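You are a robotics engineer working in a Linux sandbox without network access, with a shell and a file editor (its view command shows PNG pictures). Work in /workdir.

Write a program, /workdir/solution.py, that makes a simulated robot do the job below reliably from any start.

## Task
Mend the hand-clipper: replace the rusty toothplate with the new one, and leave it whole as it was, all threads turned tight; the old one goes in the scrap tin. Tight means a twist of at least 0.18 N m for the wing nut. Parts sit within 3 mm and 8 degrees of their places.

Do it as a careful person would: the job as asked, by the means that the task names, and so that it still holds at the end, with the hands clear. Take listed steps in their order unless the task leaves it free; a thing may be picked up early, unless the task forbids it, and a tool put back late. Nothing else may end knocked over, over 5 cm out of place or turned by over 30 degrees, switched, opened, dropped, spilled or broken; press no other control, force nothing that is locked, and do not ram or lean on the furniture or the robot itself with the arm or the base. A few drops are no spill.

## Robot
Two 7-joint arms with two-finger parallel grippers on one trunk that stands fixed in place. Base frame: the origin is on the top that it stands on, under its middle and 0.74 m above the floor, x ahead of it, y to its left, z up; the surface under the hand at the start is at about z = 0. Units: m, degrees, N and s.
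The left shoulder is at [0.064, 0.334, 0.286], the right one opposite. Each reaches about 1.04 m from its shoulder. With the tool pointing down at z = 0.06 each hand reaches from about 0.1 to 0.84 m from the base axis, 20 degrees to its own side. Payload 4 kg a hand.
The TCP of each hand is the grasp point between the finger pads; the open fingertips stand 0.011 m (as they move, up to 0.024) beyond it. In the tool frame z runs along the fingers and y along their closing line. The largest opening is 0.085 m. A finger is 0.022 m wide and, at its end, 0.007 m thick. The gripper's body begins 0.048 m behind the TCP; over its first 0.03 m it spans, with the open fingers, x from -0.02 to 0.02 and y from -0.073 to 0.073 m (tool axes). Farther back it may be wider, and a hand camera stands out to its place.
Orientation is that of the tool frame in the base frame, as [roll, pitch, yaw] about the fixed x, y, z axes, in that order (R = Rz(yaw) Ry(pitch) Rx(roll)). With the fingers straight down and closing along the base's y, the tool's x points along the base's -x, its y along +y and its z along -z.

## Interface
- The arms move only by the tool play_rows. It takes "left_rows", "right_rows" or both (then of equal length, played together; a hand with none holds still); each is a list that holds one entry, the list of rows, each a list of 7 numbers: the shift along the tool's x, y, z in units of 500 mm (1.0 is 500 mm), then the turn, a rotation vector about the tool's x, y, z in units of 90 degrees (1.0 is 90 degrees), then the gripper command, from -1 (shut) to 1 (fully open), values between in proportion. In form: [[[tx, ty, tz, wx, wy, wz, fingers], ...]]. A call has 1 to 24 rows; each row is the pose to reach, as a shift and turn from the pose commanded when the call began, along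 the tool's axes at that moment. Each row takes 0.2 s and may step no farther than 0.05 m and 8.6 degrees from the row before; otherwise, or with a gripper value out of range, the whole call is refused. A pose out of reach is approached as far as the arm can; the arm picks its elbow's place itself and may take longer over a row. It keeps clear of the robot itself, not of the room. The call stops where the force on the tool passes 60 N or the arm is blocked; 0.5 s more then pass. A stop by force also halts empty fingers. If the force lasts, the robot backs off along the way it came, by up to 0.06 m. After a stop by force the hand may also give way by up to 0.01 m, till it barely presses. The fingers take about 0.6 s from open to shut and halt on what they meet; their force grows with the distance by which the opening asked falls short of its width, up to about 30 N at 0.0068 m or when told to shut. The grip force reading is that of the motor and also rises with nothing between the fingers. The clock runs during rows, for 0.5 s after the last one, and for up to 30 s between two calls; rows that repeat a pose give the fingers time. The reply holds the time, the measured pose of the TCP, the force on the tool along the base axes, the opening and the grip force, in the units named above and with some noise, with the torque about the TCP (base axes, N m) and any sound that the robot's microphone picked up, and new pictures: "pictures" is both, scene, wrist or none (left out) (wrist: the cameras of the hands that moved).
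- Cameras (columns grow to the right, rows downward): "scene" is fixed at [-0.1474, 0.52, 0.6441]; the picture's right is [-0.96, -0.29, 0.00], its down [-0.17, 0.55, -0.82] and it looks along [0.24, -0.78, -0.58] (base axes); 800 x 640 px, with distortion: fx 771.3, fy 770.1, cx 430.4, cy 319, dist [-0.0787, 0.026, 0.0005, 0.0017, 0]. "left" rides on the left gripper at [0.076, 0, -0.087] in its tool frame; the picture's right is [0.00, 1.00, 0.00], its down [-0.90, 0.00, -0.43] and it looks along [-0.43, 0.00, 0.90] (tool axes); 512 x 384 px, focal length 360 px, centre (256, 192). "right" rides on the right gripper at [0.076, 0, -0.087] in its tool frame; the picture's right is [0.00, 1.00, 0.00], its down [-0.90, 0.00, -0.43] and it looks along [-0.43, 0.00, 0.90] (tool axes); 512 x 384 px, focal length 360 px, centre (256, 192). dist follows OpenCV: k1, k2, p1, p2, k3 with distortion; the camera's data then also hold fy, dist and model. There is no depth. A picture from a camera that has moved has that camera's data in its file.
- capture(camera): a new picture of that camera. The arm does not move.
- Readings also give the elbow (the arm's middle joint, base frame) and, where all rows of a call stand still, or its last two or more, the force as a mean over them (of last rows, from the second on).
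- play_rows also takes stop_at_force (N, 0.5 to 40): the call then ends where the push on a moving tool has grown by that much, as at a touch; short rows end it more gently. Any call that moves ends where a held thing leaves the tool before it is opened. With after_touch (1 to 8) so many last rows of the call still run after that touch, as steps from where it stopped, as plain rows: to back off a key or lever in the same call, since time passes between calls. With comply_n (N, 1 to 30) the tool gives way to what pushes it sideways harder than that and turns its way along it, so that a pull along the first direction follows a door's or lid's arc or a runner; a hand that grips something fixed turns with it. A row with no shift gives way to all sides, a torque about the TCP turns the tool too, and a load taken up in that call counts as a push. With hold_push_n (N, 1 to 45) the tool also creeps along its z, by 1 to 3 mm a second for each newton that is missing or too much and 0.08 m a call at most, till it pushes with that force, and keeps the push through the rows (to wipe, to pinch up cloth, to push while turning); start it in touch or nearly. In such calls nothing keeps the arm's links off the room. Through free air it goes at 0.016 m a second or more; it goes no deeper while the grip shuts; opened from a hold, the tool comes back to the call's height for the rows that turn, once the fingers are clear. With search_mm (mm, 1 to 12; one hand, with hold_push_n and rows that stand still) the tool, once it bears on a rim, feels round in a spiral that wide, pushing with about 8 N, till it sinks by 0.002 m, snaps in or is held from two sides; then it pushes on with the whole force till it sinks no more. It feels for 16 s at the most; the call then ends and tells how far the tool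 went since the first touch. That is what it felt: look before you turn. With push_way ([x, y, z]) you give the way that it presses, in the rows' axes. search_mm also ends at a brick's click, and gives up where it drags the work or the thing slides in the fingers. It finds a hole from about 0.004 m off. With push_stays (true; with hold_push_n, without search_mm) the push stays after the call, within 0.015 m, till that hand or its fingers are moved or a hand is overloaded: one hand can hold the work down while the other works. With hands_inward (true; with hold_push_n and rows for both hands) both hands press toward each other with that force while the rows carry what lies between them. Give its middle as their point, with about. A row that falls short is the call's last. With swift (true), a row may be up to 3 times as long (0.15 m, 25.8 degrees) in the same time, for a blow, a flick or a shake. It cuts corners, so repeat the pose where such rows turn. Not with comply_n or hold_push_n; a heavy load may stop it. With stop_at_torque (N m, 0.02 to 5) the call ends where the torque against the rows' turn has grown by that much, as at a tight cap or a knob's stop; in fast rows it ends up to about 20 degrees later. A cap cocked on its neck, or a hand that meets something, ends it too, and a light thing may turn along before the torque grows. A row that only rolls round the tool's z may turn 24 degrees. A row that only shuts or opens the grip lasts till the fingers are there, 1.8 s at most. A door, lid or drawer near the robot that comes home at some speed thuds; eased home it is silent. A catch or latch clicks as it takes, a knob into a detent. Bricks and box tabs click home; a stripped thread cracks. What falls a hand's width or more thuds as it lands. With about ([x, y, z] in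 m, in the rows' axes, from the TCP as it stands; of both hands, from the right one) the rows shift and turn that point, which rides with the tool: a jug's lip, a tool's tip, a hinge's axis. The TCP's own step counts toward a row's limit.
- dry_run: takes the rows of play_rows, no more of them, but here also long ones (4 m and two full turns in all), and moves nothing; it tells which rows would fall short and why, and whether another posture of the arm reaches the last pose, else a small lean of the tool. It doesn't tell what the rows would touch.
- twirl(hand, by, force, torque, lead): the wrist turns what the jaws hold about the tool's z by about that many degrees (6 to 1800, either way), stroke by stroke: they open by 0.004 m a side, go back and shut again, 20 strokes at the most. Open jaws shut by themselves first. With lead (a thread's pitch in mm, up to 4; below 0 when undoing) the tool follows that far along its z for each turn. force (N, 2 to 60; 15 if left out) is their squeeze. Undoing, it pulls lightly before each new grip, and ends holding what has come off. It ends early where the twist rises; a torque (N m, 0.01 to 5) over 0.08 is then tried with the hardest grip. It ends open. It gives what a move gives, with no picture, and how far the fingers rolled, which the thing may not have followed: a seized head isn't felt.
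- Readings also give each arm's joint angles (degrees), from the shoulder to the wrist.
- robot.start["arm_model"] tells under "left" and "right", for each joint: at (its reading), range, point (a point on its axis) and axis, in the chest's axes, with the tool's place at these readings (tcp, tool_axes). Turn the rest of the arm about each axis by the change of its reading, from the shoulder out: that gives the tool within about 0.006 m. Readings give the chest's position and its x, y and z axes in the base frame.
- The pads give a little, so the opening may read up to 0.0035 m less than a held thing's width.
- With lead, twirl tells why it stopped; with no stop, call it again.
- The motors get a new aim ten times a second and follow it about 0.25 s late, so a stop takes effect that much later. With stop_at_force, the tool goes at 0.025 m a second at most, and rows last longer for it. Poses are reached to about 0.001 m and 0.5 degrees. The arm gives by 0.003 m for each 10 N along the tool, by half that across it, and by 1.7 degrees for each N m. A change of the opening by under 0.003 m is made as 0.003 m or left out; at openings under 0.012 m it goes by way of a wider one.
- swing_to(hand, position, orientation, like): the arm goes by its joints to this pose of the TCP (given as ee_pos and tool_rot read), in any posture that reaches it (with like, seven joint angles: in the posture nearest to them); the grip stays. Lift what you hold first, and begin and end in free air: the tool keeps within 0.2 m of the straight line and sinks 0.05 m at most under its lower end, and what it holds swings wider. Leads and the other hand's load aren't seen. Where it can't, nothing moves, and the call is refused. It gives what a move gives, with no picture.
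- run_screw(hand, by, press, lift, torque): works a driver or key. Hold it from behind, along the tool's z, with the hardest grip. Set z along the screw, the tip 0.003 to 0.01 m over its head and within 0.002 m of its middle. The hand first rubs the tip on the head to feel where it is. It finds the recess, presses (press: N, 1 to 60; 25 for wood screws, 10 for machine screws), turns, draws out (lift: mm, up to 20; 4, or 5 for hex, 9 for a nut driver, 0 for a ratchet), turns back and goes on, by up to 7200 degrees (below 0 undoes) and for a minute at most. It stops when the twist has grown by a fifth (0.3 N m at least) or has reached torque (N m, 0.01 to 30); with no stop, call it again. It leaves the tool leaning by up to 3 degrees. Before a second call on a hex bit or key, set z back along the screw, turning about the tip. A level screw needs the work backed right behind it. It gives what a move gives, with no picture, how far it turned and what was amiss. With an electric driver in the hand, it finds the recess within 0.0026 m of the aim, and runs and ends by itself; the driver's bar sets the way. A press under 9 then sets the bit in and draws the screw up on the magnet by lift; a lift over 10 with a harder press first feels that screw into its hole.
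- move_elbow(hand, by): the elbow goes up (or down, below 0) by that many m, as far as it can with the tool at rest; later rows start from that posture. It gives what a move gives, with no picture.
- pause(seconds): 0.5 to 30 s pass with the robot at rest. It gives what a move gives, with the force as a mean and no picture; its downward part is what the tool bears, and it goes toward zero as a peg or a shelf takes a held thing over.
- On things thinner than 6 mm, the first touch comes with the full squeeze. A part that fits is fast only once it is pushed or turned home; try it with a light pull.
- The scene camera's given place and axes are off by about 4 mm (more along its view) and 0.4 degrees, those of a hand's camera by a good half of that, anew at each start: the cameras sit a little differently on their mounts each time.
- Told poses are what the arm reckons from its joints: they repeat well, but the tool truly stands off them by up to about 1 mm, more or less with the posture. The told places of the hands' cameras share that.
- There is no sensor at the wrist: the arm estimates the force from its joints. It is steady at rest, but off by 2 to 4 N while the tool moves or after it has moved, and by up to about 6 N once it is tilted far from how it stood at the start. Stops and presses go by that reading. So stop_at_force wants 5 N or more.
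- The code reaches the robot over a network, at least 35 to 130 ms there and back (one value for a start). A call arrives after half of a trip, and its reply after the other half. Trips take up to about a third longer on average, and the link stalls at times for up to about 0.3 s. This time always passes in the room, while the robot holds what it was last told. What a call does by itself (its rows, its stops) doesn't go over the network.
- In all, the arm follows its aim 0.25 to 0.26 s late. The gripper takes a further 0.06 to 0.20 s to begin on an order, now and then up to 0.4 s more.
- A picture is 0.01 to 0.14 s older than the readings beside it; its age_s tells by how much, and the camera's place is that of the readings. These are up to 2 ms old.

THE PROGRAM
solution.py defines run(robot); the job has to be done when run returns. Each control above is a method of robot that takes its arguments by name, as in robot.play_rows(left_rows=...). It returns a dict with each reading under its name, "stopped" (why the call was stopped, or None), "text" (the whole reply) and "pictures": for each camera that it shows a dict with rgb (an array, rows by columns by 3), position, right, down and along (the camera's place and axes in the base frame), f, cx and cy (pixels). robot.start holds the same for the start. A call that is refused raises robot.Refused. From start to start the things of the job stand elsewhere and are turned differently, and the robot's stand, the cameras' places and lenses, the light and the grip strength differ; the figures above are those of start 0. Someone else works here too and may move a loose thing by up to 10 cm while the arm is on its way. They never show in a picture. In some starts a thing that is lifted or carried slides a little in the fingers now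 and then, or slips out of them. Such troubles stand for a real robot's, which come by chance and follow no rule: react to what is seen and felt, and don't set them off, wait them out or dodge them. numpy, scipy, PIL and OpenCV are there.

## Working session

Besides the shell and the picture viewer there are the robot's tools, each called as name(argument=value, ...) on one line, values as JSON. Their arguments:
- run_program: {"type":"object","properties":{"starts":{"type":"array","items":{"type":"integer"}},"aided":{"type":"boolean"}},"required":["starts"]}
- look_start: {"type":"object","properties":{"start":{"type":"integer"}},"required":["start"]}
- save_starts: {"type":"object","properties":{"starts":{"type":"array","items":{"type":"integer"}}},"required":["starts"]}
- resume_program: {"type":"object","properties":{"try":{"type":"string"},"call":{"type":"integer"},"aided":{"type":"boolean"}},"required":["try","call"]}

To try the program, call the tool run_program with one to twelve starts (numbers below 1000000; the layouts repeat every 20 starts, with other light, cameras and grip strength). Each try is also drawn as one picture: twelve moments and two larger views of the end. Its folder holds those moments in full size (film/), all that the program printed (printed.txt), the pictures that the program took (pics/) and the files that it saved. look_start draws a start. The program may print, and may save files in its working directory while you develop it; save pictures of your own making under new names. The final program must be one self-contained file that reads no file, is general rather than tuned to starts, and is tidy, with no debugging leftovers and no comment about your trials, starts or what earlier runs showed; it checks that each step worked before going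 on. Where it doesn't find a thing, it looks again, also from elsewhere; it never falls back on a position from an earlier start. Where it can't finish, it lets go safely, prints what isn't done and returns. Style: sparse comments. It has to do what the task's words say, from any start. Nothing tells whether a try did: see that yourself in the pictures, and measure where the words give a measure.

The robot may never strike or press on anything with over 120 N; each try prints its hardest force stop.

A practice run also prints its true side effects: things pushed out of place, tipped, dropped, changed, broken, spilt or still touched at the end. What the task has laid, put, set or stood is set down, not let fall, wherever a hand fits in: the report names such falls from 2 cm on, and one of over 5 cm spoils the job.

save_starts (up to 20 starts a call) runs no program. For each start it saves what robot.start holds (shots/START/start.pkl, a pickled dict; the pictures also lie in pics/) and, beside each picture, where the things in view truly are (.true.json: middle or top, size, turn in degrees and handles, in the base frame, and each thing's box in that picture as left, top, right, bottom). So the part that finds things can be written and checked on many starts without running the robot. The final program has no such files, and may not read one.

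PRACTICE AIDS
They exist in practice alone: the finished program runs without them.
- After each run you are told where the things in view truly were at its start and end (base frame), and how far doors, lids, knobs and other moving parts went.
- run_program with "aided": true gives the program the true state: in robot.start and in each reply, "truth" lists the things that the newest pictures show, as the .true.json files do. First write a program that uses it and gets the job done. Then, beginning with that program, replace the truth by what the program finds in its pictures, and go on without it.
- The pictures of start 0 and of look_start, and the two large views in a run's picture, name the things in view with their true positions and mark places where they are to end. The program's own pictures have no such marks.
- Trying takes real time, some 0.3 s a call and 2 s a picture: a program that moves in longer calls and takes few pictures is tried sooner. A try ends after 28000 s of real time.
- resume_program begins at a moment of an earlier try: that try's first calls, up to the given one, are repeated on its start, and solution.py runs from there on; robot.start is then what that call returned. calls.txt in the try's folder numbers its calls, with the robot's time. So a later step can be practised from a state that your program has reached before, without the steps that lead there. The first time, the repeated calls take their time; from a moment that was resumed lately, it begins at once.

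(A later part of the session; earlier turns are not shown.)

```bash
cd /workdir; wc -l src/*.py; cat /tmp/ed.py; cat dev/build.sh; cat src/f4_hand.py
```

```text
  162 src/a_geometry.py
  253 src/b_vision.py
   41 src/c_models.py
  176 src/d_arm.py
  113 src/e_bench.py
   91 src/f1_parts.py
  130 src/f2_move.py
  217 src/f3_find.py
  203 src/f4_hand.py
  299 src/g_job.py
 1685 total
def sub(f, a, b, n=1):
    s = open(f).read(); assert s.count(a) >= 1, (f, a[:60]); assert n != 1 or s.count(a) == 1, (f, a[:60], s.count(a))
    open(f, 'w').write(s.replace(a, b))
def cut(f, a, b, new):
    s = open(f).read(); assert s.count(a) == 1, (f, a, s.count(a)); i = s.index(a); j = s.index(b, i + 1) if b else len(s)
    open(f, 'w').write(s[:i] + new + s[j:])
A, B, C, D, E_, F1, F2, F3, F4, G = ['/workdir/src/' + x for x in ('a_geometry.py', 'b_vision.py', 'c_models.py', 'd_arm.py', 'e_bench.py', 'f1_parts.py', 'f2_move.py', 'f3_find.py', 'f4_hand.py', 'g_job.py')]
#!/bin/bash
# build.sh [state.sv|-] [extra.py] ; env STOP=k
cd /workdir; cat src/*.py dev/hook.py dev/hook2.py > solution.py
if [ -n "$1" ] && [ "$1" != "-" ]; then python - "$1" >> solution.py <<'P'
import sys, base64, zlib, pickle
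b = open(sys.argv[1], 'rb').read(); print('RESUME =', repr(base64.b64encode(zlib.compress(b)))); print('resume at call', pickle.loads(b)['call'], file=sys.stderr)
P
fi
[ -n "$2" ] && cat "$2" >> solution.py
[ -n "$STOP" ] && echo "STOP = $STOP" >> solution.py
python -m py_compile solution.py


HANDOVER = pose((330, -50, 420), np.array([[-1.0, 0, 0], [0, 0, 1], [0, 1, 0]]))
READY = HANDOVER @ flat(0, 0, -60, 90), (0, 20, 0, 120, 0, 90, 0)


class Handler(Finder):
    """Picks the parts up and lays them down."""
    straight, shunned = False, ()

    def effort(self, T, pinch, tight, wide):
        return self.hardship(T, tight, hand_points(pinch.opening)) + self.hardship(T, wide, BODY, 8)

    def best_grip(self, part, *ignored):
        """Its cost, the share of that which is due to things in the way or to the arm's limits, the pinch and the tool's pose."""
        loose = self.kin(part) + [p for p in self.parts if p.fitted and part.fitted]
        things = [t for t in self.things(*loose, *ignored) if not (part.fitted and t[0] is BLOCK)]
        tight, wide = self.bench.relief(things, 3), self.bench.relief(things, 12)
        best = 900, 900, None, None
        for cost, pinch, grip in part.grips():
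            if cost < best[0] and (slant := norm(lean(T := part.place @ grip))) < 58:
                effort = self.effort(T, pinch, tight, wide)
                cost += effort + abs(self.arm.spin(T)) / 40 + max(slant - 42, 0) + 2 * max(abs(90 - angle(T[:3, 1], UP)) - 15, 0)
                if cost < best[0] and part.astray:
                    cost += tilt_of(part.righted(grip, pinch))
                best = min(best, (cost, effort, pinch, T), key=lambda o: o[0])
        return best

    def choose_grip(self, part):
        _, _, pinch, T = self.best_grip(part)
        if pinch is None:
            raise Trouble(f'the {part.name} lies where the fingers do not get at it')
        part.pinch = pinch
        return T

    def neighbours(self, point, reach):
        """The parts that lie loose near this point."""
        loose = [p for p in self.parts if not (p.fitted or p.lost or p.carrier)]
        return [p for p in loose if norm((apply(p.place, p.shape.corners) - point)[:, :2], axis=1).min() < reach]

    def hindrance(self, part):
        """A loose part that has to go before this one can be taken."""
        effort = self.best_grip(part)[1]
        if effort > 60:
            gains = {p: effort - self.best_grip(part, *self.kin(p))[1] for p in self.neighbours(part.middle, part.shape.radius + 40) if p is not part}
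            return max((p for p in gains if gains[p] > 40), key=gains.get, default=None)
        return None

    def approach(self, part, T):
        opening, up = part.pinch.opening, unit(UP - T[:3, 1] * T[2, 1])
        if abs(wrap(heading(T) - heading(self.arm.aim))) > 10 or norm(lean(T) - lean(self.arm.aim)) > 10:
            self.hover(T, 45, (opening,))
        for height, within in ((22, 0.6), (0, 0.4)):
            if self.arm.move(pose(up * height) @ T, opening, pace=5, stop_at_force=8):
                for other in self.neighbours(T[:3, 3], 35):
                    other.lost = True
                self.go(raised(self.arm.aim, 30))
                raise Trouble(f'the fingers met something beside the {part.name}')
            self.arm.settle(pose(up * height) @ T, within=within)

    def shut(self, part):
        if not self.arm.shuts_on(part.pinch.width):
            self.let_go(part)
            raise Trouble(f'the {part.name} was not between the fingers')

    def let_go(self, part):
        self.arm.grip(part.pinch.opening)
        if part.carrier is self.arm:
            part.set(part.place)
        self.go(raised(self.arm.aim, 30))

    def reach_for(self, part, choose):
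        """Comes over the part and looks, till it lies where it was thought to."""
        for _ in range(3):
            T, before = choose(part), part.middle
            self.hover(T, 45, (85, 60, part.pinch.opening))
            if not self.spot(part, self.arm.picture()):
                break
            if norm((part.middle - before)[:2]) < 8:
                return choose(part)
        self.miss(part, 'is not where it was')

    def pick(self, part):
        part = self.hindrance(part) or part
        self.take(part, self.reach_for(part, self.choose_grip))
        lift = part.entry + 4 if part.fitted else max(part.entry + 4, 12) if part.astray else 12
        self.straight = part.pinch is part.usual and norm(lean(self.arm.aim)) < 1 and not part.astray
        part.fitted = part.faulty = part.astray = False
        if self.arm.move(raised(self.arm.aim, lift), pace=5, stop_at_force=15):
            raise Trouble(f'the {part.name} is stuck')

    def take(self, part, T):
        """Shuts the fingers on the part, and sees how it then sits in them."""
        arm = self.arm
        self.approach(part, T)
        self.shut(part)
        picture, others = self.showing(part, arm.picture()), self.screens(part)
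        tip, across = apply(part.place, part.pinch.tip), arm.tool[:3, 1]
        shift = across * ((arm.tool[:3, 3] - tip) @ across)
        squeezed, frame = pose(shift) @ about(tip, align(T[:3, 1], across)) @ part.place, flat(*(tip + shift), heading(arm.tool))
        stayed = [fit(part.shape, S, [picture], (0, 2, 0, 0, 0, 4), frame, others) for S in (squeezed, part.place)]
        crept = [fit(part.shape, pose(arm.tool[:3, 0] * x) @ squeezed, [picture], (2, 2, 0, 0, 0, 4), frame, others) for x in (-2, 2)]
        part.set(max(stayed + [(S, score - 0.15) for S, score in crept], key=lambda f: f[1])[0], arm)
        part.held, part.slid = imprint(part.shape, part.place, picture, others), False

    def turn_over(self, part):
        """The right hand takes a long part by its tail, and rolls it upright."""
        arm, idle = self.arm, self.idle
        tail = pose(part.others[-1].tip, HANDOVER) @ flat(0, 0, -finger_reach(part.pinch.width))

        def tool(first, last):
            return self.holding(part, HANDOVER @ flat(0, 0, 0, first - last) @ inv(tail))
        first, last = min(itertools.product(range(0, 181, 10), (0, 180)), key=lambda rolls: norm(lean(tool(*rolls))))
        self.travel(tool(first, last))
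        self.regard(part, arm.picture())
        T = part.place @ tail @ flat(0, 0, 0, last)
        idle.swing(*READY)
        if idle.move(T @ flat(0, 0, -60), 45) or idle.move(T, pace=5, stop_at_force=8) or not idle.shuts_on(part.pinch.width + 1):
            raise Trouble(f'the right hand does not get hold of the {part.name}')
        arm.grip(45)
        part.set(part.place, idle)
        self.go(raised(arm.aim, 60))
        idle.move(HANDOVER @ flat(0, 0, 0, last), spin=first - last)

    def take_back(self, part):
        if not self.idle.shuts_on(part.pinch.width + 1):
            raise Slipped(f'the {part.name} is no longer held')
        part.pinch, self.straight = part.usual, False
        grip = part.usual.grip(part.usual.yaws[0])
        self.hover(part.place @ grip, 45, (60,))
        self.spot(part, self.arm.picture())
        self.take(part, part.place @ grip)
        self.retire()

    def retire(self):
        """Sends the right hand back out of the way."""
        if self.rest and self.idle.aim is not self.rest[0]:
            self.idle.grip(45)
            self.idle.move(self.idle.aim @ flat(0, 0, -60), pace=10)
            self.idle.swing(*self.rest)

    def regard(self, part, picture):
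        """Sees whether the part has slid in the fingers."""
        if self.arm.width < part.pinch.width - 5:
            raise Slipped(f'the {part.name} is no longer held')
        frame, others = self.arm.tool @ flat(0, 0, finger_reach(part.pinch.width) - 5), self.screens(part)
        pictures, slack = [self.showing(part, picture)], (0.5, 0.1, 2, 0.5, 2, 0.3)
        _, still = fit(part.held, part.place, pictures, (0.05,) * 6, frame, others, (1, 0.8))
        T, slid = max((fit(part.held, raised(part.place, -drop), pictures, slack, frame, others) for drop in (-2, 0, 2, 4, 6, 8)), key=lambda f: f[1])
        if slid > min(still + 0.15, 1.7 * still + 0.01):
            part.set(T, self.arm)
            part.slid = True

    def holding(self, part, goal):
        """The tool pose that brings the held part to goal."""
        return goal @ inv(part.offset)

    def parking(self, part):
        """A bare spot nearby, from which the part is easy to take again."""
        things, here, level = self.things(*self.cargo()), part.middle, part.righted(inv(part.offset), part.pinch)
        upright = tilt_of(level) < 1
        clear, wide, tight = (self.bench.relief(things, margin) for margin in (33 if upright or part.long else 70, 12, 3))
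        spots = self.bench.centres[::4, ::4][clear[::4, ::4] == 0]
        spots = spots[(spots[:, 0] > (90 if upright else 220)) & (norm(spots - self.block[:3, 3], axis=1) < 480)]
        hurdles = self.bench.at(clear, here + np.linspace(0, 1, 16)[:, None, None] * (spots - here)).max(0)
        options = [(norm(spot - here) + 2 * max(hurdle - 80, 0) + abs(swing) / 2, spot, swing)
                   for spot, hurdle in zip(spots, hurdles) if all(norm(spot - s) > 60 for s in self.shunned) for swing in range(-180, 180, 30)]
        for _, spot, swing in sorted(options, key=lambda o: o[0]):
            goal = centred(part.shape, flat(0, 0, 0, heading(self.arm.aim) + swing) @ level, spot)
            corners, T = apply(goal, part.shape.corners), self.holding(part, goal)
            corners = np.vstack([corners, corners - corners[:, 2:] * goal[:3, 2]])
            if self.bench.at(clear, corners).max() > 0 or corners[:, 0].min() < 90:
                continue
            if any(self.hardship(S, wide, hand_points(part.pinch.opening), -2) > 0 for S in ([T] if upright else [T, T @ part.withdrawal])):
                continue
            grips = [goal @ part.usual.grip(yaw) for yaw in part.usual.yaws]
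            if not upright or any(self.effort(S, part.usual, tight, wide) + self.hardship(raised(S, 45), wide, hand_points(85), 8) == 0 for S in grips):
                return goal
        raise Trouble('there is no free spot on the table')

    def set_down(self, part, goal):
        """Lowers the part till it is borne, and lets go."""
        self.travel(raised(self.holding(part, goal), 30))
        self.regard(part, self.arm.picture())
        T = self.holding(part, goal)
        doubt = 7 if part.pinch is part.usual else 14
        touched = self.arm.move(raised(T, doubt + 1), pace=5, stop_at_force=7) or self.arm.move(raised(T, -doubt), pace=2, stop_at_force=5)
        if touched != 'touch' or self.arm.tool[2, 3] > T[2, 3] + doubt:
            self.go(raised(self.arm.aim, 20))
            self.shunned += (apply(goal, part.shape.middle),)
            raise Trouble(f'the {part.name} did not come down as it should')
        self.arm.grip(part.pinch.opening)
        part.set(goal)

    def park(self, part):
        """A part that is laid down askew sinks toward upright as the hand draws back, and is then looked for."""
        goal = self.parking(part)
        self.set_down(part, goal)
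        part.lost = tilt_of(goal) > 1
        if part.lost:
            self.go(self.arm.aim @ part.withdrawal, pace=8)
        self.go(raised(self.arm.aim, 30))
        part.lost = part.lost or not self.spot(part, self.arm.picture())
```

```bash
cd /workdir; cat dev/hook.py dev/hook2.py; cat dev/drops.py; cat dev/sum.sh dev/lg.sh; cat /tmp/x.py
```

```text
import pickle as _pickle, sys as _sys
np.set_printoptions(precision=2, suppress=True, linewidth=200)
_count = [0]; _last = [None]
_picture = Arm.picture
def _logged(self):
    real, got = self.robot, {}
    class Tap:
        def capture(_, **k):
            got.update(real.capture(**k)); return got
    self.robot = Tap(); p = _picture(self); self.robot = real; _count[0] += 1; _last[0] = got.get('truth')
    who = _sys._getframe(1).f_code.co_name + '-' + _sys._getframe(2).f_code.co_name
    p.name = f'{_count[0]:03d}_{who}'
    d = dict(got['pictures'][self.side]); d['rgb'] = cv2.imencode('.png', d['rgb'])[1]
    _pickle.dump(dict(pic=d, tool=self.tool, width=self.width, mount=self.mount, truth=got.get('truth'), t=self.reply['t'], state=_state()), open(p.name.replace('<', '').replace('>', '') + '.pk', 'wb'))
    return p
_state = lambda: None
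Arm.picture = _logged
_play = Arm.play
def _played(self, poses, openings=None, **o):
    try: r = _play(self, poses, openings, **o)
    except Slipped:
        print('   SLIP at', self.tool[:3, 3], 't', self.reply['t']); raise
    if r in ('short', 'blocked'): print('   ', r, self.tool[:3, 3], 't', self.reply['t'], [l[:170] for l in self.reply['text'].split('\n') if 'reach' in l or 'stopped' in l][:1])
    return r
Arm.play = _played


import time as _time, traceback as _tb
_job = [None]
def _state():
    j = _job[0]
    if j is None: return None
    return dict(block=j.block, tin=j.tin, parts={p.name: (p.place, 'arm' if p.carrier is j.arm else p.carrier and p.carrier.name, p.fitted) for p in j.parts},
                flags={p.name: (p.faulty, p.lost) for p in j.parts}, more={p.name: dict(astray=p.astray, slid=p.slid, failures=p.failures, searches=p.searches) for p in j.parts}, pinch={p.name: (p.pinches + p.others).index(p.pinch) for p in j.parts}, straight=j.straight, tight=j.tight, scrapped=j.scrapped)
def _p(T): return 'None' if T is None else '(%.1f %.1f %.1f y%.1f t%.1f)' % (*T[:3, 3], yaw_of(T), angle(T[:3, 2], UP))
_log = open('log.txt', 'w')
def _say(*a): print(*a, file=_log, flush=True)
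_fit = fit; _fits = []
def fit(shape, T, pictures, *a, **k):
    R = _fit(shape, T, pictures, *a, **k); _fits.append(R); del _fits[:-40]
    if _sys._getframe(1).f_code.co_name == 'sight': _say('      block', '%.2f' % R[1], (R[0] - T)[:2, 3], '%.2f' % (yaw_of(R[0]) - yaw_of(T)))
    return R
_regard = Job.regard
def _regard1(self, part, picture):
    T = part.place; del _fits[:]; r = _regard(self, part, picture); best = max(_fits[1:], key=lambda f: f[1]); D = inv(self.arm.tool)
    tip = apply(inv(T), apply(self.arm.tool, (0, 0, 20)))
    tr = [t for t in (_last[0] or []) if t['name'].endswith(part.name)]
    _say('      regard #%d' % _count[0], part.name, 'still %.2f slid %.2f' % (_fits[0][1], best[1]), 'd', apply(D @ best[0], tip) - (0, 0, 20), rotvec(D @ best[0] @ inv(T) @ self.arm.tool), 'SLID' if not np.allclose(T, part.place) else '',
         *(['true-est', np.round(np.array(tr[0]['centre']) * 1000 - part.middle, 1), 'tilt', tr[0]['tilt']] if tr else []))
    return r
Job.regard = _regard1
def _trace(cls, name):
    real = getattr(cls, name)
    def f(self, *a, **k):
        del _fits[:]; r = real(self, *a, **k)
        part = a[0] if a and isinstance(a[0], Part) else None
        if name == 'choose_grip' and norm(lean(r)) < 1: return r
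        _say('   t%.0f' % self.arm.reply['t'], name, '#%d' % _count[0], part.name + ' ' + _p(part.place) if part else '', 'w%.1f' % self.arm.width, _p(r) if isinstance(r, np.ndarray) else '%.2f' % r if isinstance(r, float) else r, 'dz %.2f aim %.1f' % (self.arm.tool[2, 3] - self.arm.aim[2, 3], self.arm.aim[2, 3]) if name == 'comes_off' else '', 'score %.2f' % max(f[1] for f in _fits) if name in ('spot', 'pick') and _fits else '', *(['fitted', part.fitted, 'astray', part.astray] if name == 'recover' else ['pinch', part.pinch.width, 'lean', lean(r)] if name == 'choose_grip' else []))
        return r
    setattr(cls, name, f)
for _n in 'spot search pick parking set_down recover comes_off check_tin find_tin press choose_grip'.split(): _trace(Job, _n)
_discern = Job.discern
def _discern1(self, part, target, reach, pictures):
    t0 = _time.process_time(); T, score = _discern(self, part, target, reach, pictures)
    tr = [t for t in (_last[0] or []) if t['name'].endswith(part.name)]
    _say('      discern #%d' % _count[0], part.name, target, reach, 'score %.2f' % score, 'cpu %.0f' % (_time.process_time() - t0), *([] if T is None else [apply(T, part.shape.middle), 'yaw %.0f tilt %.0f' % (yaw_of(T), tilt_of(T))]), *[(t['centre'], t['yaw'], t['tilt'], t['foot_top_z']) for t in tr])
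    _pickle.dump(dict(name=part.name, target=target, reach=reach, count=_count[0], state=_state(), T=T, score=score), open('discern%03d.dc' % _count[0], 'wb'))
    return T, score
Job.discern = _discern1
_played0 = Arm.play
def _played1(self, poses, openings=None, **o):
    r = _played0(self, poses, openings, **o)
    if r or (o and o.get('stop_at_force') not in (15, 7)  and _sys._getframe(2).f_code.co_name != 'approach'): _say('      play', o, r, 'at', self.tool[:3, 3], 'goal', poses[-1][:3, 3], 'F', self.force, 'tq', self.torque, 'q7', self.joints[6], [l[:100] for l in self.reply['text'].split('\n') if 'sound' in l or 'heard' in l])
    return r
Arm.play = _played1
_calls = [0]
class _Counted:
    def __init__(self, robot):
        self.r = robot; self.start = robot.start if 'left_ee_pos' in robot.start and not RESUME else dict(robot.pause(seconds=0.5), pictures={s: dict(position=[0, 0, 0], right=[1, 0, 0], down=[0, 1, 0], along=[0, 0, 1]) for s in ('left', 'right')})
    def __getattr__(self, n):
        v = getattr(self.r, n)
        if n in ('start', 'Refused'): return v
        def f(*a, **k):
            _calls[0] += 1; return v(*a, **k)
        return f
def _save(job, k):
    s = dict(_state(), free=np.packbits(job.bench.free), known=job.bench.known, wood=job.bench.wood, mount=job.arm.mount, lens=job.arm.lens, aim=job.arm.aim, opening=job.arm.opening, call=_calls[0], step=k, count=_count[0])
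    _pickle.dump(s, open(f'state{k:02d}.sv', 'wb'))
def _load(job, s):
    job.block, job.tin, job.arm.mount = s['block'], s['tin'], s['mount']
    b = job.bench = Bench.__new__(Bench); b.wood, b.known = s['wood'], s['known']; b.free = np.unpackbits(s['free']).reshape(30, *b.SIZE) > 0; b.level()
    b.centres = np.dstack([*np.indices(b.SIZE) * b.CELL + b.CORNER[:, None, None], np.zeros(b.SIZE)])
    by = {p.name: p for p in job.parts}; by['arm'] = job.arm
    for p in job.parts:
        place, c, p.fitted = s['parts'][p.name]
        if place is not None: p.set(place, by.get(c))
    for p in job.parts:
        p.faulty, p.lost = s['flags'][p.name]
        if 'more' in s: p.__dict__.update(s['more'][p.name]); p.pinch = (p.pinches + p.others)[s['pinch'][p.name]]
    job.straight, job.tight, job.scrapped, job.surveyed, job.arm.lens = s['straight'], s['tight'], s['scrapped'], True, s['lens']
    job.arm.aim, job.arm.opening = s['aim'], s['opening']; _calls[0] = s['call'] + 1; _count[0] = s['count']
RESUME = None
_k = [0]; _t0 = [0]
class _Stop(Exception): pass
_next = Job.next_step
def _next1(job):
    if job.surveyed: _save(job, _k[0])
    if _k[0] == 1: _say('   block', _p(job.block), 'mount', job.arm.mount[:3, 3], rotvec(job.arm.mount))
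    if _k[0] == globals().get('STOP'): raise _Stop()
    s = _next(job); _say(_k[0], s and s[0], '| call', _calls[0], 't %.0f' % job.arm.reply['t'], 'cpu %.0f' % _time.process_time()); _k[0] += 1
    return s
Job.next_step = _next1
_mend = Job.mend; _troubles = [0]
def _mend1(job, trouble):
    _say('   TROUBLE', repr(trouble), 'call', _calls[0], 'at', _p(job.arm.tool), (_tb.format_tb(trouble.__traceback__) or [''])[-1].split('\n')[0][-30:])
    held = job.cargo(); _mend(job, trouble); _troubles[0] += 1
    if isinstance(trouble, Slipped):
        job.arm.picture()
        _say('   truth', [(t['name'], t.get('centre'), t['yaw'], t.get('tilt'), t.get('foot_top_z')) for t in _last[0] or [] if any(t['name'].endswith(p.name) for p in held)])
    if _troubles[0] >= globals().get('MAXT', 6) or 'not to be seen' in str(trouble): raise _Stop()
Job.mend = _mend1
_askew = Arm.askew
def _askew1(self):
    r = _askew(self); _, roll, elbow, _ = posture(self.tool); d = norm(self.elbow - elbow), wrap(self.joints[6] - roll)
    if r or d[0] > 60 or abs(d[1]) > 25: _say('      askew', r, 'elbow off %.0f roll off %.0f' % d, self.joints, _p(self.tool))
    return r
Arm.askew = _askew1
_shut = Job.shut
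def _shut1(self, part):
    if not self.arm.opening and abs(self.arm.width - part.pinch.width + 0.7) > 3: _say('      ODD WIDTH before shut', self.arm.width)
    return _shut(self, part)
Job.shut = _shut1
_twist = Arm.twist
def _twist1(self):
    r = _twist(self); _say('      twist %.2f' % r, 'h %.0f' % heading(self.tool), 'z %.1f' % self.tool[2, 3], 'w %.1f' % self.width); return r
Arm.twist = _twist1
def run(robot):
    job = _job[0] = Job(_Counted(robot))
    if RESUME:
        import base64, zlib
        s = _pickle.loads(zlib.decompress(base64.b64decode(RESUME))); _load(job, s); _k[0] = s['step']
    try:
        job.work(); print('steps', _k[0])
    except _Stop:
        print('stopped at', _k[0])
        if 'extra' in globals(): extra(job)
    except Exception as e:
        _say(_tb.format_exc()); print('CRASH', _k[0], repr(e), 'call', _calls[0])

MAXT = 9
def _settle(job, limit=12):
    for _ in range(limit):
        held = [p for p in job.parts if p.carrier is job.arm]
        if not (held or any(p.lost or p.astray for p in job.parts)): return True
        step = job.next_step()
        if held and not any(p.lost for p in job.parts) and held[0] is not job.old: step = ('lay aside', job.park, held[0])
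        job.attempt(*step)
    return False
def _drop(job, name, xy, z, tilt=0, swing=0, roll=0):
    part = getattr(job, name); _say('=== DROP', name, xy, z, tilt, swing, roll)
    if not job.attempt('pick', job.pick, part): return
    goal = centred(part.shape, lying(part.shape, flat(0, 0, 0, yaw_of(job.block) + swing + (0 if name in ('lever', 'handle', 'cover', 'new', 'old') else 0)) @ pose(R=turn([tilt, roll, 0])), z), apply(job.block, (*xy, 0)))
    T = job.holding(part, goal)
    job.travel(raised(T, 30)); job.arm.move(T, pace=5, stop_at_force=6); job.arm.grip(part.pinch.opening + 15)
    job.mend(Slipped('test'))
    _say('=== RESULT', name, _settle(job))
def extra(job):
    global STOP
    STOP = None
    for d in DROPS:
        try: _drop(job, *d)
        except Trouble as e: _say('=== FAILED', repr(e)); _settle(job)
        except _Stop: return print('too many troubles')
        except Exception as e: _say(_tb.format_exc()); print('CRASH', repr(e)); return
    if globals().get('GO_ON'):
        try: job.work()
        except _Stop: print('too many troubles')
        except Exception as e: _say(_tb.format_exc()); print('CRASH', repr(e))
#!/bin/bash
for r in /workdir/runs/$1*; do echo "== $(basename $r): $(grep -c '^[0-9]' $r/log.txt) steps, last: $(grep '^[0-9]' $r/log.txt | tail -1)"
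grep -h "TROUBLE\|SLID\|ODD\|truth\|discern\|askew True\|Traceback\|Error\|short\|blocked\|choose_grip" $r/log.txt | cut -c1-${W:-200}
echo "   press: $(awk '/^[0-9]/{printf " |"} / press /{printf " %s", $NF}' $r/log.txt | sed 's/\( |\)\+/ |/g')"
echo "   twist: $(grep ' twist ' $r/log.txt | awk '{printf " %s", $2}')"
done
#!/bin/bash
# lg.sh run [from step] [to step]
awk -v a=${2:-0} -v b=${3:-999} '/^[0-9]/{s=$1} s>=a && s<=b' /workdir/runs/$1/log.txt | grep -v "comes_off.*False" | cut -c1-${W:-180}

_pl2 = Arm.play
def _pl3(self, poses, openings=None, **o):
    r = _pl2(self, poses, openings, **o)
    _say('        *', _sys._getframe(2).f_code.co_name, r, 'at', self.tool[:3, 3], 'goal', poses[-1][:3, 3], 'rot', rotvec(inv(poses[-1]) @ self.tool), 'F', self.force, 'w %.1f' % self.width, self.joints, len(poses), self.reply['text'][-150:].replace('\n', ' ') if r else '')
    return r
Arm.play = _pl3
MAXT = 1
```

```bash
cd /workdir; cat src/a_geometry.py src/c_models.py src/d_arm.py
```

```text
"""Mend the hand-clipper. Lengths are in mm and angles in degrees, except at the robot's interface."""
import copy
import itertools

import cv2
import numpy as np
from scipy import ndimage
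from scipy.spatial import ConvexHull
from scipy.spatial.transform import Rotation

UP = np.array([0.0, 0.0, 1.0])
inv = np.linalg.inv
norm = np.linalg.norm


def unit(v):
    return v / np.maximum(norm(v, axis=-1, keepdims=True), 1e-9)


def wrap(angle):
    return (angle + 180) % 360 - 180


def turn(vector):
    return Rotation.from_rotvec(vector, degrees=True).as_matrix()


def rotvec(R):
    return Rotation.from_matrix(R[:3, :3]).as_rotvec(degrees=True)


def pose(p=(0, 0, 0), R=np.eye(3)):
    T = np.eye(4)
    T[:3, :3], T[:3, 3] = R[:3, :3], p
    return T


def flat(x, y, z=0.0, yaw=0.0):
    return pose((x, y, z), turn(UP * yaw))


def about(point, R):
    return pose(point, R) @ pose(-point)


def raised(T, dz):
    return flat(0, 0, dz) @ T


def apply(T, points):
    return np.asarray(points, float) @ T[:3, :3].T + T[:3, 3]


def yaw_of(T):
    return np.degrees(np.arctan2(T[1, 0] - T[0, 1], T[0, 0] + T[1, 1]))


def angle(a, b):
    return np.degrees(np.arctan2(norm(np.cross(a, b)), np.dot(a, b)))


def tilt_of(T):
    return angle(T[:3, 2], UP)


def align(a, b):
    """The least turn that takes direction a to b."""
    axis = np.cross(a, b)
    if norm(axis) < 1e-6:
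        axis = np.cross(a, np.eye(3)[np.argmin(np.abs(a))])
    return turn(unit(axis) * angle(a, b))


def box(x0, x1, y0, y1, z0, z1):
    return np.array([(x, y, z) for x in (x0, x1) for y in (y0, y1) for z in (z0, z1)], float)


def circle(x, y, z, r, n=24):
    a = np.arange(n) * 2 * np.pi / n
    return np.c_[x + r * np.cos(a), y + r * np.sin(a), np.full(n, z)]


def cylinder(x, y, r, z0, z1, n=24):
    return np.vstack([circle(x, y, z0, r, n), circle(x, y, z1, r, n)])


def rod(nodes, z, r, tall=None):
    nodes, solids = np.array([(x, y, z) for x, y in nodes], float), []
    ring = circle(0, 0, 0, 1, 12)
    for a, b in zip(nodes, nodes[1:]):
        section = np.outer(ring[:, 0], unit(np.cross(b - a, UP))) * r + np.outer(ring[:, 1], UP) * (tall or r)
        solids.append(np.vstack([a + section, b + section]))
    return solids


def pair(solid, axis=0):
    return [solid, solid * np.where(np.arange(3) == axis, -1, 1)]


class Shape:
    """Convex solids, and marks: outlines of holes or print, anticlockwise as seen from outside."""

    def __init__(self, solids, marks=(), step=1.5):
        self.solids = [np.asarray(s, float) for s in solids]
        hulls = [ConvexHull(s) for s in self.solids]
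        faces = [np.unique(h.equations.round(5), axis=0) for h in hulls]
        self.planes = np.vstack(faces)
        self.first = np.cumsum([0] + [len(f) for f in faces[:-1]])
        self.corners = np.vstack(self.solids)
        self.low, self.high = self.corners.min(0), self.corners.max(0)
        self.middle = (self.low + self.high) / 2
        self.radius = norm(self.corners - self.middle, axis=1).max()
        self.inner = np.vstack([(s + s.mean(0)) / 2 for s in self.solids])
        vertices = np.vstack([self.corners, *marks])
        edges, start = [], 0
        for k, hull in enumerate(hulls):
            normals = hull.equations[:, :3]
            for i, others in enumerate(hull.neighbors):
                for corner, j in enumerate(others):
                    if i < j and normals[i] @ normals[j] < 0.9999:
                        edges.append([*(start + np.delete(hull.simplices[i], corner)), k, *normals[i], *normals[j]])
            start += len(hull.points)
        for mark in marks:
            normal = unit(np.cross(mark[1] - mark[0], mark[2] - mark[1]))
            edges += [[start + i, start + (i + 1) % len(mark), -1, *normal, *normal] for i in range(len(mark))]
            start += len(mark)
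        edges = np.array(edges)
        ends = edges[:, :2].astype(int)
        spans = vertices[ends[:, 1]] - vertices[ends[:, 0]]
        counts = np.maximum(np.round(norm(spans, axis=1) / step), 1).astype(int)
        which = np.repeat(np.arange(len(edges)), counts)
        share = np.concatenate([(np.arange(c) + 0.5) / c for c in counts])
        points = vertices[ends[which, 0]] + spans[which] * share[:, None]
        n1, n2, owner = edges[which, 3:6], edges[which, 6:9], edges[which, 2]
        sharp = (n1 * n2).sum(1) < 0.6
        inward = np.where(sharp, -0.1, 0)[:, None]
        keep = (owner < 0) | ((self.depth(points + 0.3 * n1 + inward * n2) < 0) & (self.depth(points + 0.3 * n2 + inward * n1) < 0))
        self.points, self.tangents, self.n1, self.n2 = points[keep], unit(spans[which])[keep], n1[keep], n2[keep]
        self.marked = owner[keep] < 0
        self.sharp = sharp[keep]
        self.length = (norm(spans, axis=1) / counts)[which][keep]
        self.bias = np.zeros(len(self.points))

    def depth(self, points):
        """How far inside each point lies; below 0 it is at least that far outside."""
        gaps = points @ self.planes[:, :3].T + self.planes[:, 3]
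        return -np.maximum.reduceat(gaps, self.first, axis=1).min(1)

    def hides(self, points, eye, margin):
        a = points @ self.planes[:, :3].T + self.planes[:, 3] - margin
        slope = self.planes[:, :3] @ eye + self.planes[:, 3] - margin - a
        t = -a / np.where(np.abs(slope) < 1e-9, 1e-9, slope)
        enter = np.maximum.reduceat(np.where(slope < 0, t, 0), self.first, axis=1)
        leave = np.minimum.reduceat(np.where(slope < 0, 1, t), self.first, axis=1)
        return (np.maximum(enter, 0) < np.minimum(leave, 1)).any(1)

    def outline(self, eye):
        """Indices of the edge points that are seen from eye."""
        sight = unit(eye - self.points)
        a, b = (sight * self.n1).sum(1), (sight * self.n2).sum(1)
        index = np.flatnonzero(np.where(self.marked, a > 0.25, (a * b < 0) | (self.sharp & (a > 0.12) & (b > 0.12))))
        return index[~self.hides(self.points[index], eye, -0.25)]


def bore(x, y, r, z0, z1):
    return [circle(x, y, z1, r, 16), circle(x, y, z0, r, 16)[::-1]]


def slab(half, y0, y1, z0, z1):
    return box(-half, half, y0, y1, z0, z1)


# The clipper's parts are drawn as assembled: origin on the table under the stud, y toward the teeth.
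STUD_TOP, PIN_TOP = 78.0, 41.0
BLOCK = Shape(
    [slab(54.5, -143.8, 49.5, 0, 30), slab(24.1, -28.1, 24.7, 30, 35), slab(24.1, 23, 36.1, 30, 34.3),
     *pair(box(22.2, 43.8, -25.9, 1.9, 30, 37)), box(18, 43.8, -111.7, -94.2, 30, 41.5), box(-43.8, -18, -111.7, -94.2, 30, 35),
     cylinder(0, 0, 2.9, 35, STUD_TOP, 12), *pair(cylinder(14, 16.8, 1.8, 35, PIN_TOP, 8)), cylinder(-9.9, -19.3, 1.8, 35, PIN_TOP, 8)],
    [circle(x, y, 30.3, 3.7, 16) for x in (-46, 46) for y in (38, -132)] + [circle(x, -12, 38.6, 3.8, 16) for x in (-34, 34)], step=2.5)
PLATE = Shape(
    [slab(21.1, 9.1, 24.9, 35, 37.7), slab(21.1, 24.9, 33.5, 35, 37.3), slab(5.7, 13.4, 23.3, 37.7, 49)],
    bore(14, 16.8, 2.8, 35, 37.7) + bore(-14, 16.8, 2.8, 35, 37.7))
HANDLE = Shape(
    [cylinder(0, 0, 9.2, 35, 40.8), slab(8, 4.5, 12.4, 38.5, 40.8), box(-16.9, 3.1, -34.2, -7.8, 35, 40.8),
     box(-16.9, -13.4, -26.1, -15.5, 40.8, 51.4),
     *rod([(-9.6, -31), (-16.9, -54.5), (-25.9, -80), (-30.9, -105.2), (-30.1, -127.4), (-25.9, -141.8)], 40.4, 4.45, 5.4),
     *rod([(-26, -70.3), (-34.8, -67.6), (-42.1, -58.4)], 40.9, 2.3)],
    bore(0, 0, 3.3, 35, 40.8) + bore(-10, -19.3, 2.6, 35, 40.8))
LEVER = Shape(
    [cylinder(0, 0, 10.1, 41.5, 47.9), *pair(box(7.2, 10.5, 3, 22.3, 41.5, 47.9)), box(-12.3, 16.6, -29.5, -8.2, 41.5, 44.5),
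     slab(10.5, -13.5, -11.4, 44.5, 49), slab(10.5, -29.7, -27.5, 44.5, 49), box(13, 17.1, -26.1, -15.2, 44.5, 51.4),
     *rod([(11.6, -30), (19.2, -54.5), (28.2, -80), (33.1, -105.1), (32, -126.9), (28.1, -140)], 46.9, 4.45, 5.4)],
    bore(0, 0, 3.3, 41.5, 47.9))
SPRING = Shape([cylinder(0, 0, 5.3, -11.3, 11.3, 16)[:, ::-1] + (0, -20.5, 50.5)])
SPRING.sharp[:] = False  # it is seen by its outline alone
COVER = Shape(
    [slab(21.5, -30, 26.9, 57.7, 62), *pair(box(18.8, 21.5, -30, 26.9, 40, 57.7)), slab(18.8, 24.5, 26.9, 40, 57.7), cylinder(0, 0, 8, 48, 57.7)],
    bore(0, 0, 3.5, 48, 62) + [np.array([(-7, 14.3, 62), (7, 14.3, 62), (0, 23.8, 62)])])
WASHER = Shape([cylinder(0, 0, 10.2, 62, 69.8)], bore(0, 0, 3, 62, 69.8))
WING = [(6, 71.8), (13.7, 76), (16.1, 84.7), (15.6, 88.6), (9.1, 87.1), (6.2, 78.9)]
NUT = Shape([cylinder(0, 0, 7.2, 70, 78.9), *pair(np.array([(x, y, z) for x, z in WING for y in (-2, 2)]))], bore(0, 0, 3.1, 70, 78.9))
CLIPPER = Shape(BLOCK.solids[:6] + COVER.solids[:1] + HANDLE.solids[4:9] + LEVER.solids[7:], step=6)
TIN = Shape([slab(53, -41, 41, 0, 4), *pair(box(50, 55, -42.5, 42.5, 0, 24)), *pair(slab(55, 38, 42.5, 0, 24), 1)], step=4)


DOWN = np.diag([-1.0, 1.0, -1.0])
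SHOULDERS = {'left': np.array([60.0, 330.0, 286.0]), 'right': np.array([60.0, -330.0, 286.0])}
UPPER_ARM, FOREARM, HAND = 420.8, 314.4, 309.5
LENS, GAZE = np.array([76.0, 0.0, -87.0]), 25.5


class Trouble(Exception):
    """A step went wrong, and may be tried again."""


class Slipped(Trouble):
    pass


def tool_pose(p, yaw, tilt=0.0):
    """Fingers down; at yaw 0 they close along y with the camera toward -x. Tilt lowers the camera's side."""
    return pose(p, turn(UP * yaw) @ DOWN @ turn([0, -tilt, 0]))


def view_pose(target, yaw, distance, slant=GAZE):
    """The tool pose whose camera looks at the target, that many degrees off the vertical."""
    T = tool_pose((0, 0, 0), yaw, slant - GAZE)
    return pose(target - apply(T, LENS + turn([0, -GAZE, 0]) @ UP * distance), T)


def lean(T):
    return rotvec(align(-UP, T[:3, 2]))


def heading(T):
    return yaw_of(turn(-lean(T)) @ T[:3, :3] @ DOWN)


def headed(T, yaw):
    return pose(T[:3, 3], turn(lean(T)) @ turn(UP * yaw) @ DOWN)


def bearing(v):
    return np.degrees(np.arctan2(v[1], v[0]))


def posture(T):
    """The left arm with its elbow up: mm left to the ends of its reach, wrist roll, and elbow and wrist points."""
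    shoulder, wrist = SHOULDERS['left'], apply(T, (0, 0, -HAND))
    line = wrist - shoulder
    d = np.clip(norm(line), 120, UPPER_ARM + FOREARM - 1)
    across = unit(np.cross(UP, line))
    elbow = shoulder + UPPER_ARM * turn(-across * np.degrees(np.arccos((UPPER_ARM ** 2 + d * d - FOREARM ** 2) / (2 * UPPER_ARM * d)))) @ unit(line)
    bend = np.cross(wrist - elbow, T[:3, 2])
    bend = unit(bend * np.sign(bend @ across) + 20 * across)
    roll = wrap(180 + np.degrees(np.arctan2(np.cross(bend, T[:3, 1]) @ T[:3, 2], bend @ T[:3, 1])))
    room = min(norm(line) - 245, 722 - norm(line), norm(line[:2]) - 150, 5 * (112 - angle(wrist - elbow, T[:3, 2])))
    return room, roll, elbow, wrist


def between(A, B, spin, shares):
    a, b, yaw = lean(A), lean(B), heading(A)
    return [pose(A[:3, 3] + (B[:3, 3] - A[:3, 3]) * s, turn(a + (b - a) * s) @ turn(UP * (yaw + spin * s)) @ DOWN) for s in shares]


def strides(A, B, spin, pace):
    n = int(np.ceil(max(norm(B[:3, 3] - A[:3, 3]) / pace, (abs(spin) + norm(lean(B) - lean(A))) / 8, 1)))
    return between(A, B, spin, np.arange(1, n + 1) / n)


class Arm:
    def __init__(self, robot, side):
        self.robot, self.side, self.mount = robot, side, np.eye(4)
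        self.read(robot.start)
        self.aim, self.opening = self.tool.copy(), self.width
        self.lens = inv(self.tool) @ camera_pose(robot.start['pictures'][side])

    def read(self, reply):
        def get(key):
            return np.array(reply[f'{self.side}_{key}'], float)
        self.tool = pose(get('ee_pos') * 1000, Rotation.from_euler('xyz', get('tool_rot'), degrees=True).as_matrix())
        self.width, self.joints = float(get('gripper_width')) * 1000, get('joint angles')
        self.force, self.torque, self.elbow = get('contact_force'), get('ft_torque'), get('elbow') * 1000
        self.reply = reply

    @property
    def place(self):
        return self.tool

    def rows(self, poses, openings):
        steps = [inv(self.aim) @ T for T in poses]
        return {self.side + '_rows': [[[float(v) for v in (*S[:3, 3] / 500, *rotvec(S) / 90, np.clip(w / 42.5 - 1, -1, 1))]
                                       for S, w in zip(steps, openings)]]}

    def play(self, poses, openings=None, **options):
        """Returns None when the rows ran to their end, else 'touch', 'short' or 'blocked'."""
        openings = openings or [self.opening] * len(poses)
        for i in range(0, len(poses), 24):
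            part = poses[i:i + 24]
            self.read(self.robot.play_rows(**self.rows(part, openings[i:i + 24]), **options))
            stopped, self.opening = self.reply['stopped'] or '', openings[i:i + 24][-1]
            if "row's line" in stopped:
                line = [T for A, B in zip([self.aim] + part, part) for T in between(A, B, wrap(heading(B) - heading(A)), np.linspace(0, 1, 11))]
                self.aim = min(line, key=lambda T: norm((T - self.tool)[:3] * (50, 50, 50, 1)))
                return 'touch'
            if stopped or 'out of reach' in self.reply['text']:
                self.aim = self.tool.copy()
                if 'left the tool' in stopped:
                    raise Slipped('it slipped out of the fingers')
                return 'touch' if 'asked' in stopped else 'blocked' if stopped else 'short'
            self.aim = part[-1].copy()
        return None

    def spin(self, T):
        """The turn about the vertical to T that the wrist's range allows."""
        least = wrap(heading(T) - heading(self.aim))
        (_, now, _, wrist), (_, then, _, goal) = posture(self.aim), posture(T)
        now += 360 * round((self.joints[6] - now) / 360)
        now += wrap(bearing(goal - SHOULDERS['left']) - bearing(wrist - SHOULDERS['left']))
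        rolls = {s: then + 360 * round((now - s - then) / 360) for s in (least, least - 360, least + 360)}
        return min(rolls, key=lambda s: abs(s) + 25 * max(abs(rolls[s]) - 175, 0))

    def move(self, T, opening=None, pace=40, spin=None, hold=0, **options):
        poses = strides(self.aim, T, wrap(heading(T) - heading(self.aim)) if spin is None else spin, pace)
        poses += poses[-1:] * hold
        return self.play(poses, None if opening is None else [opening] * len(poses), **options)

    def grip(self, opening):
        self.play([self.aim], [opening])

    def shuts_on(self, width):
        for _ in range(3):
            if not self.opening and abs(self.width - width + 0.7) < 3:
                return True
            self.grip(0)
        return False

    def miss(self, T, point):
        return apply(T, point) - apply(self.tool, point)

    def settle(self, T, point=(0, 0, 0), within=0.4, tries=4):
        """Takes out the arm's steady error at a point of the tool. Fails where something holds the tool off."""
        for _ in range(tries):
            error = inv(self.aim) @ self.tool
            if norm(error[:3, 3]) > 2.4 and norm(self.force) > 6.5:
                return False
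            if np.abs(self.miss(T, point)).max() <= within and norm(rotvec(inv(T) @ self.tool)) < 0.45:
                break
            self.aim = self.aim @ pose(0.7 * error[:3, 3], turn(0.7 * rotvec(error)))
            self.move(T, hold=1)
        return True

    def twist(self):
        """The torque about the vertical, as a mean at rest."""
        readings = []
        for _ in range(3):
            self.read(self.robot.pause(seconds=0.5))
            readings.append(self.torque[2])
        return np.mean(readings)

    def raise_elbow(self):
        self.read(self.robot.move_elbow(hand=self.side, by=0.3))

    def askew(self):
        """Whether the arm has left the posture that the plans reckon with."""
        _, roll, elbow, _ = posture(self.tool)
        return norm(self.elbow - elbow) > 140 or abs(wrap(self.joints[6] - roll)) > 70

    def swing(self, T, like):
        orientation = Rotation.from_matrix(T[:3, :3]).as_euler('xyz', degrees=True).tolist()
        self.read(self.robot.swing_to(hand=self.side, position=(T[:3, 3] / 1000).tolist(), orientation=orientation, like=[float(a) for a in like]))
        self.aim = T

    def picture(self):
        data = self.robot.capture(camera=self.side)['pictures'][self.side]
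        self.tool = camera_pose(data) @ inv(self.lens)
        picture = Picture(data, self.tool, self.width)
        picture.place(self.mount)
        return picture
```

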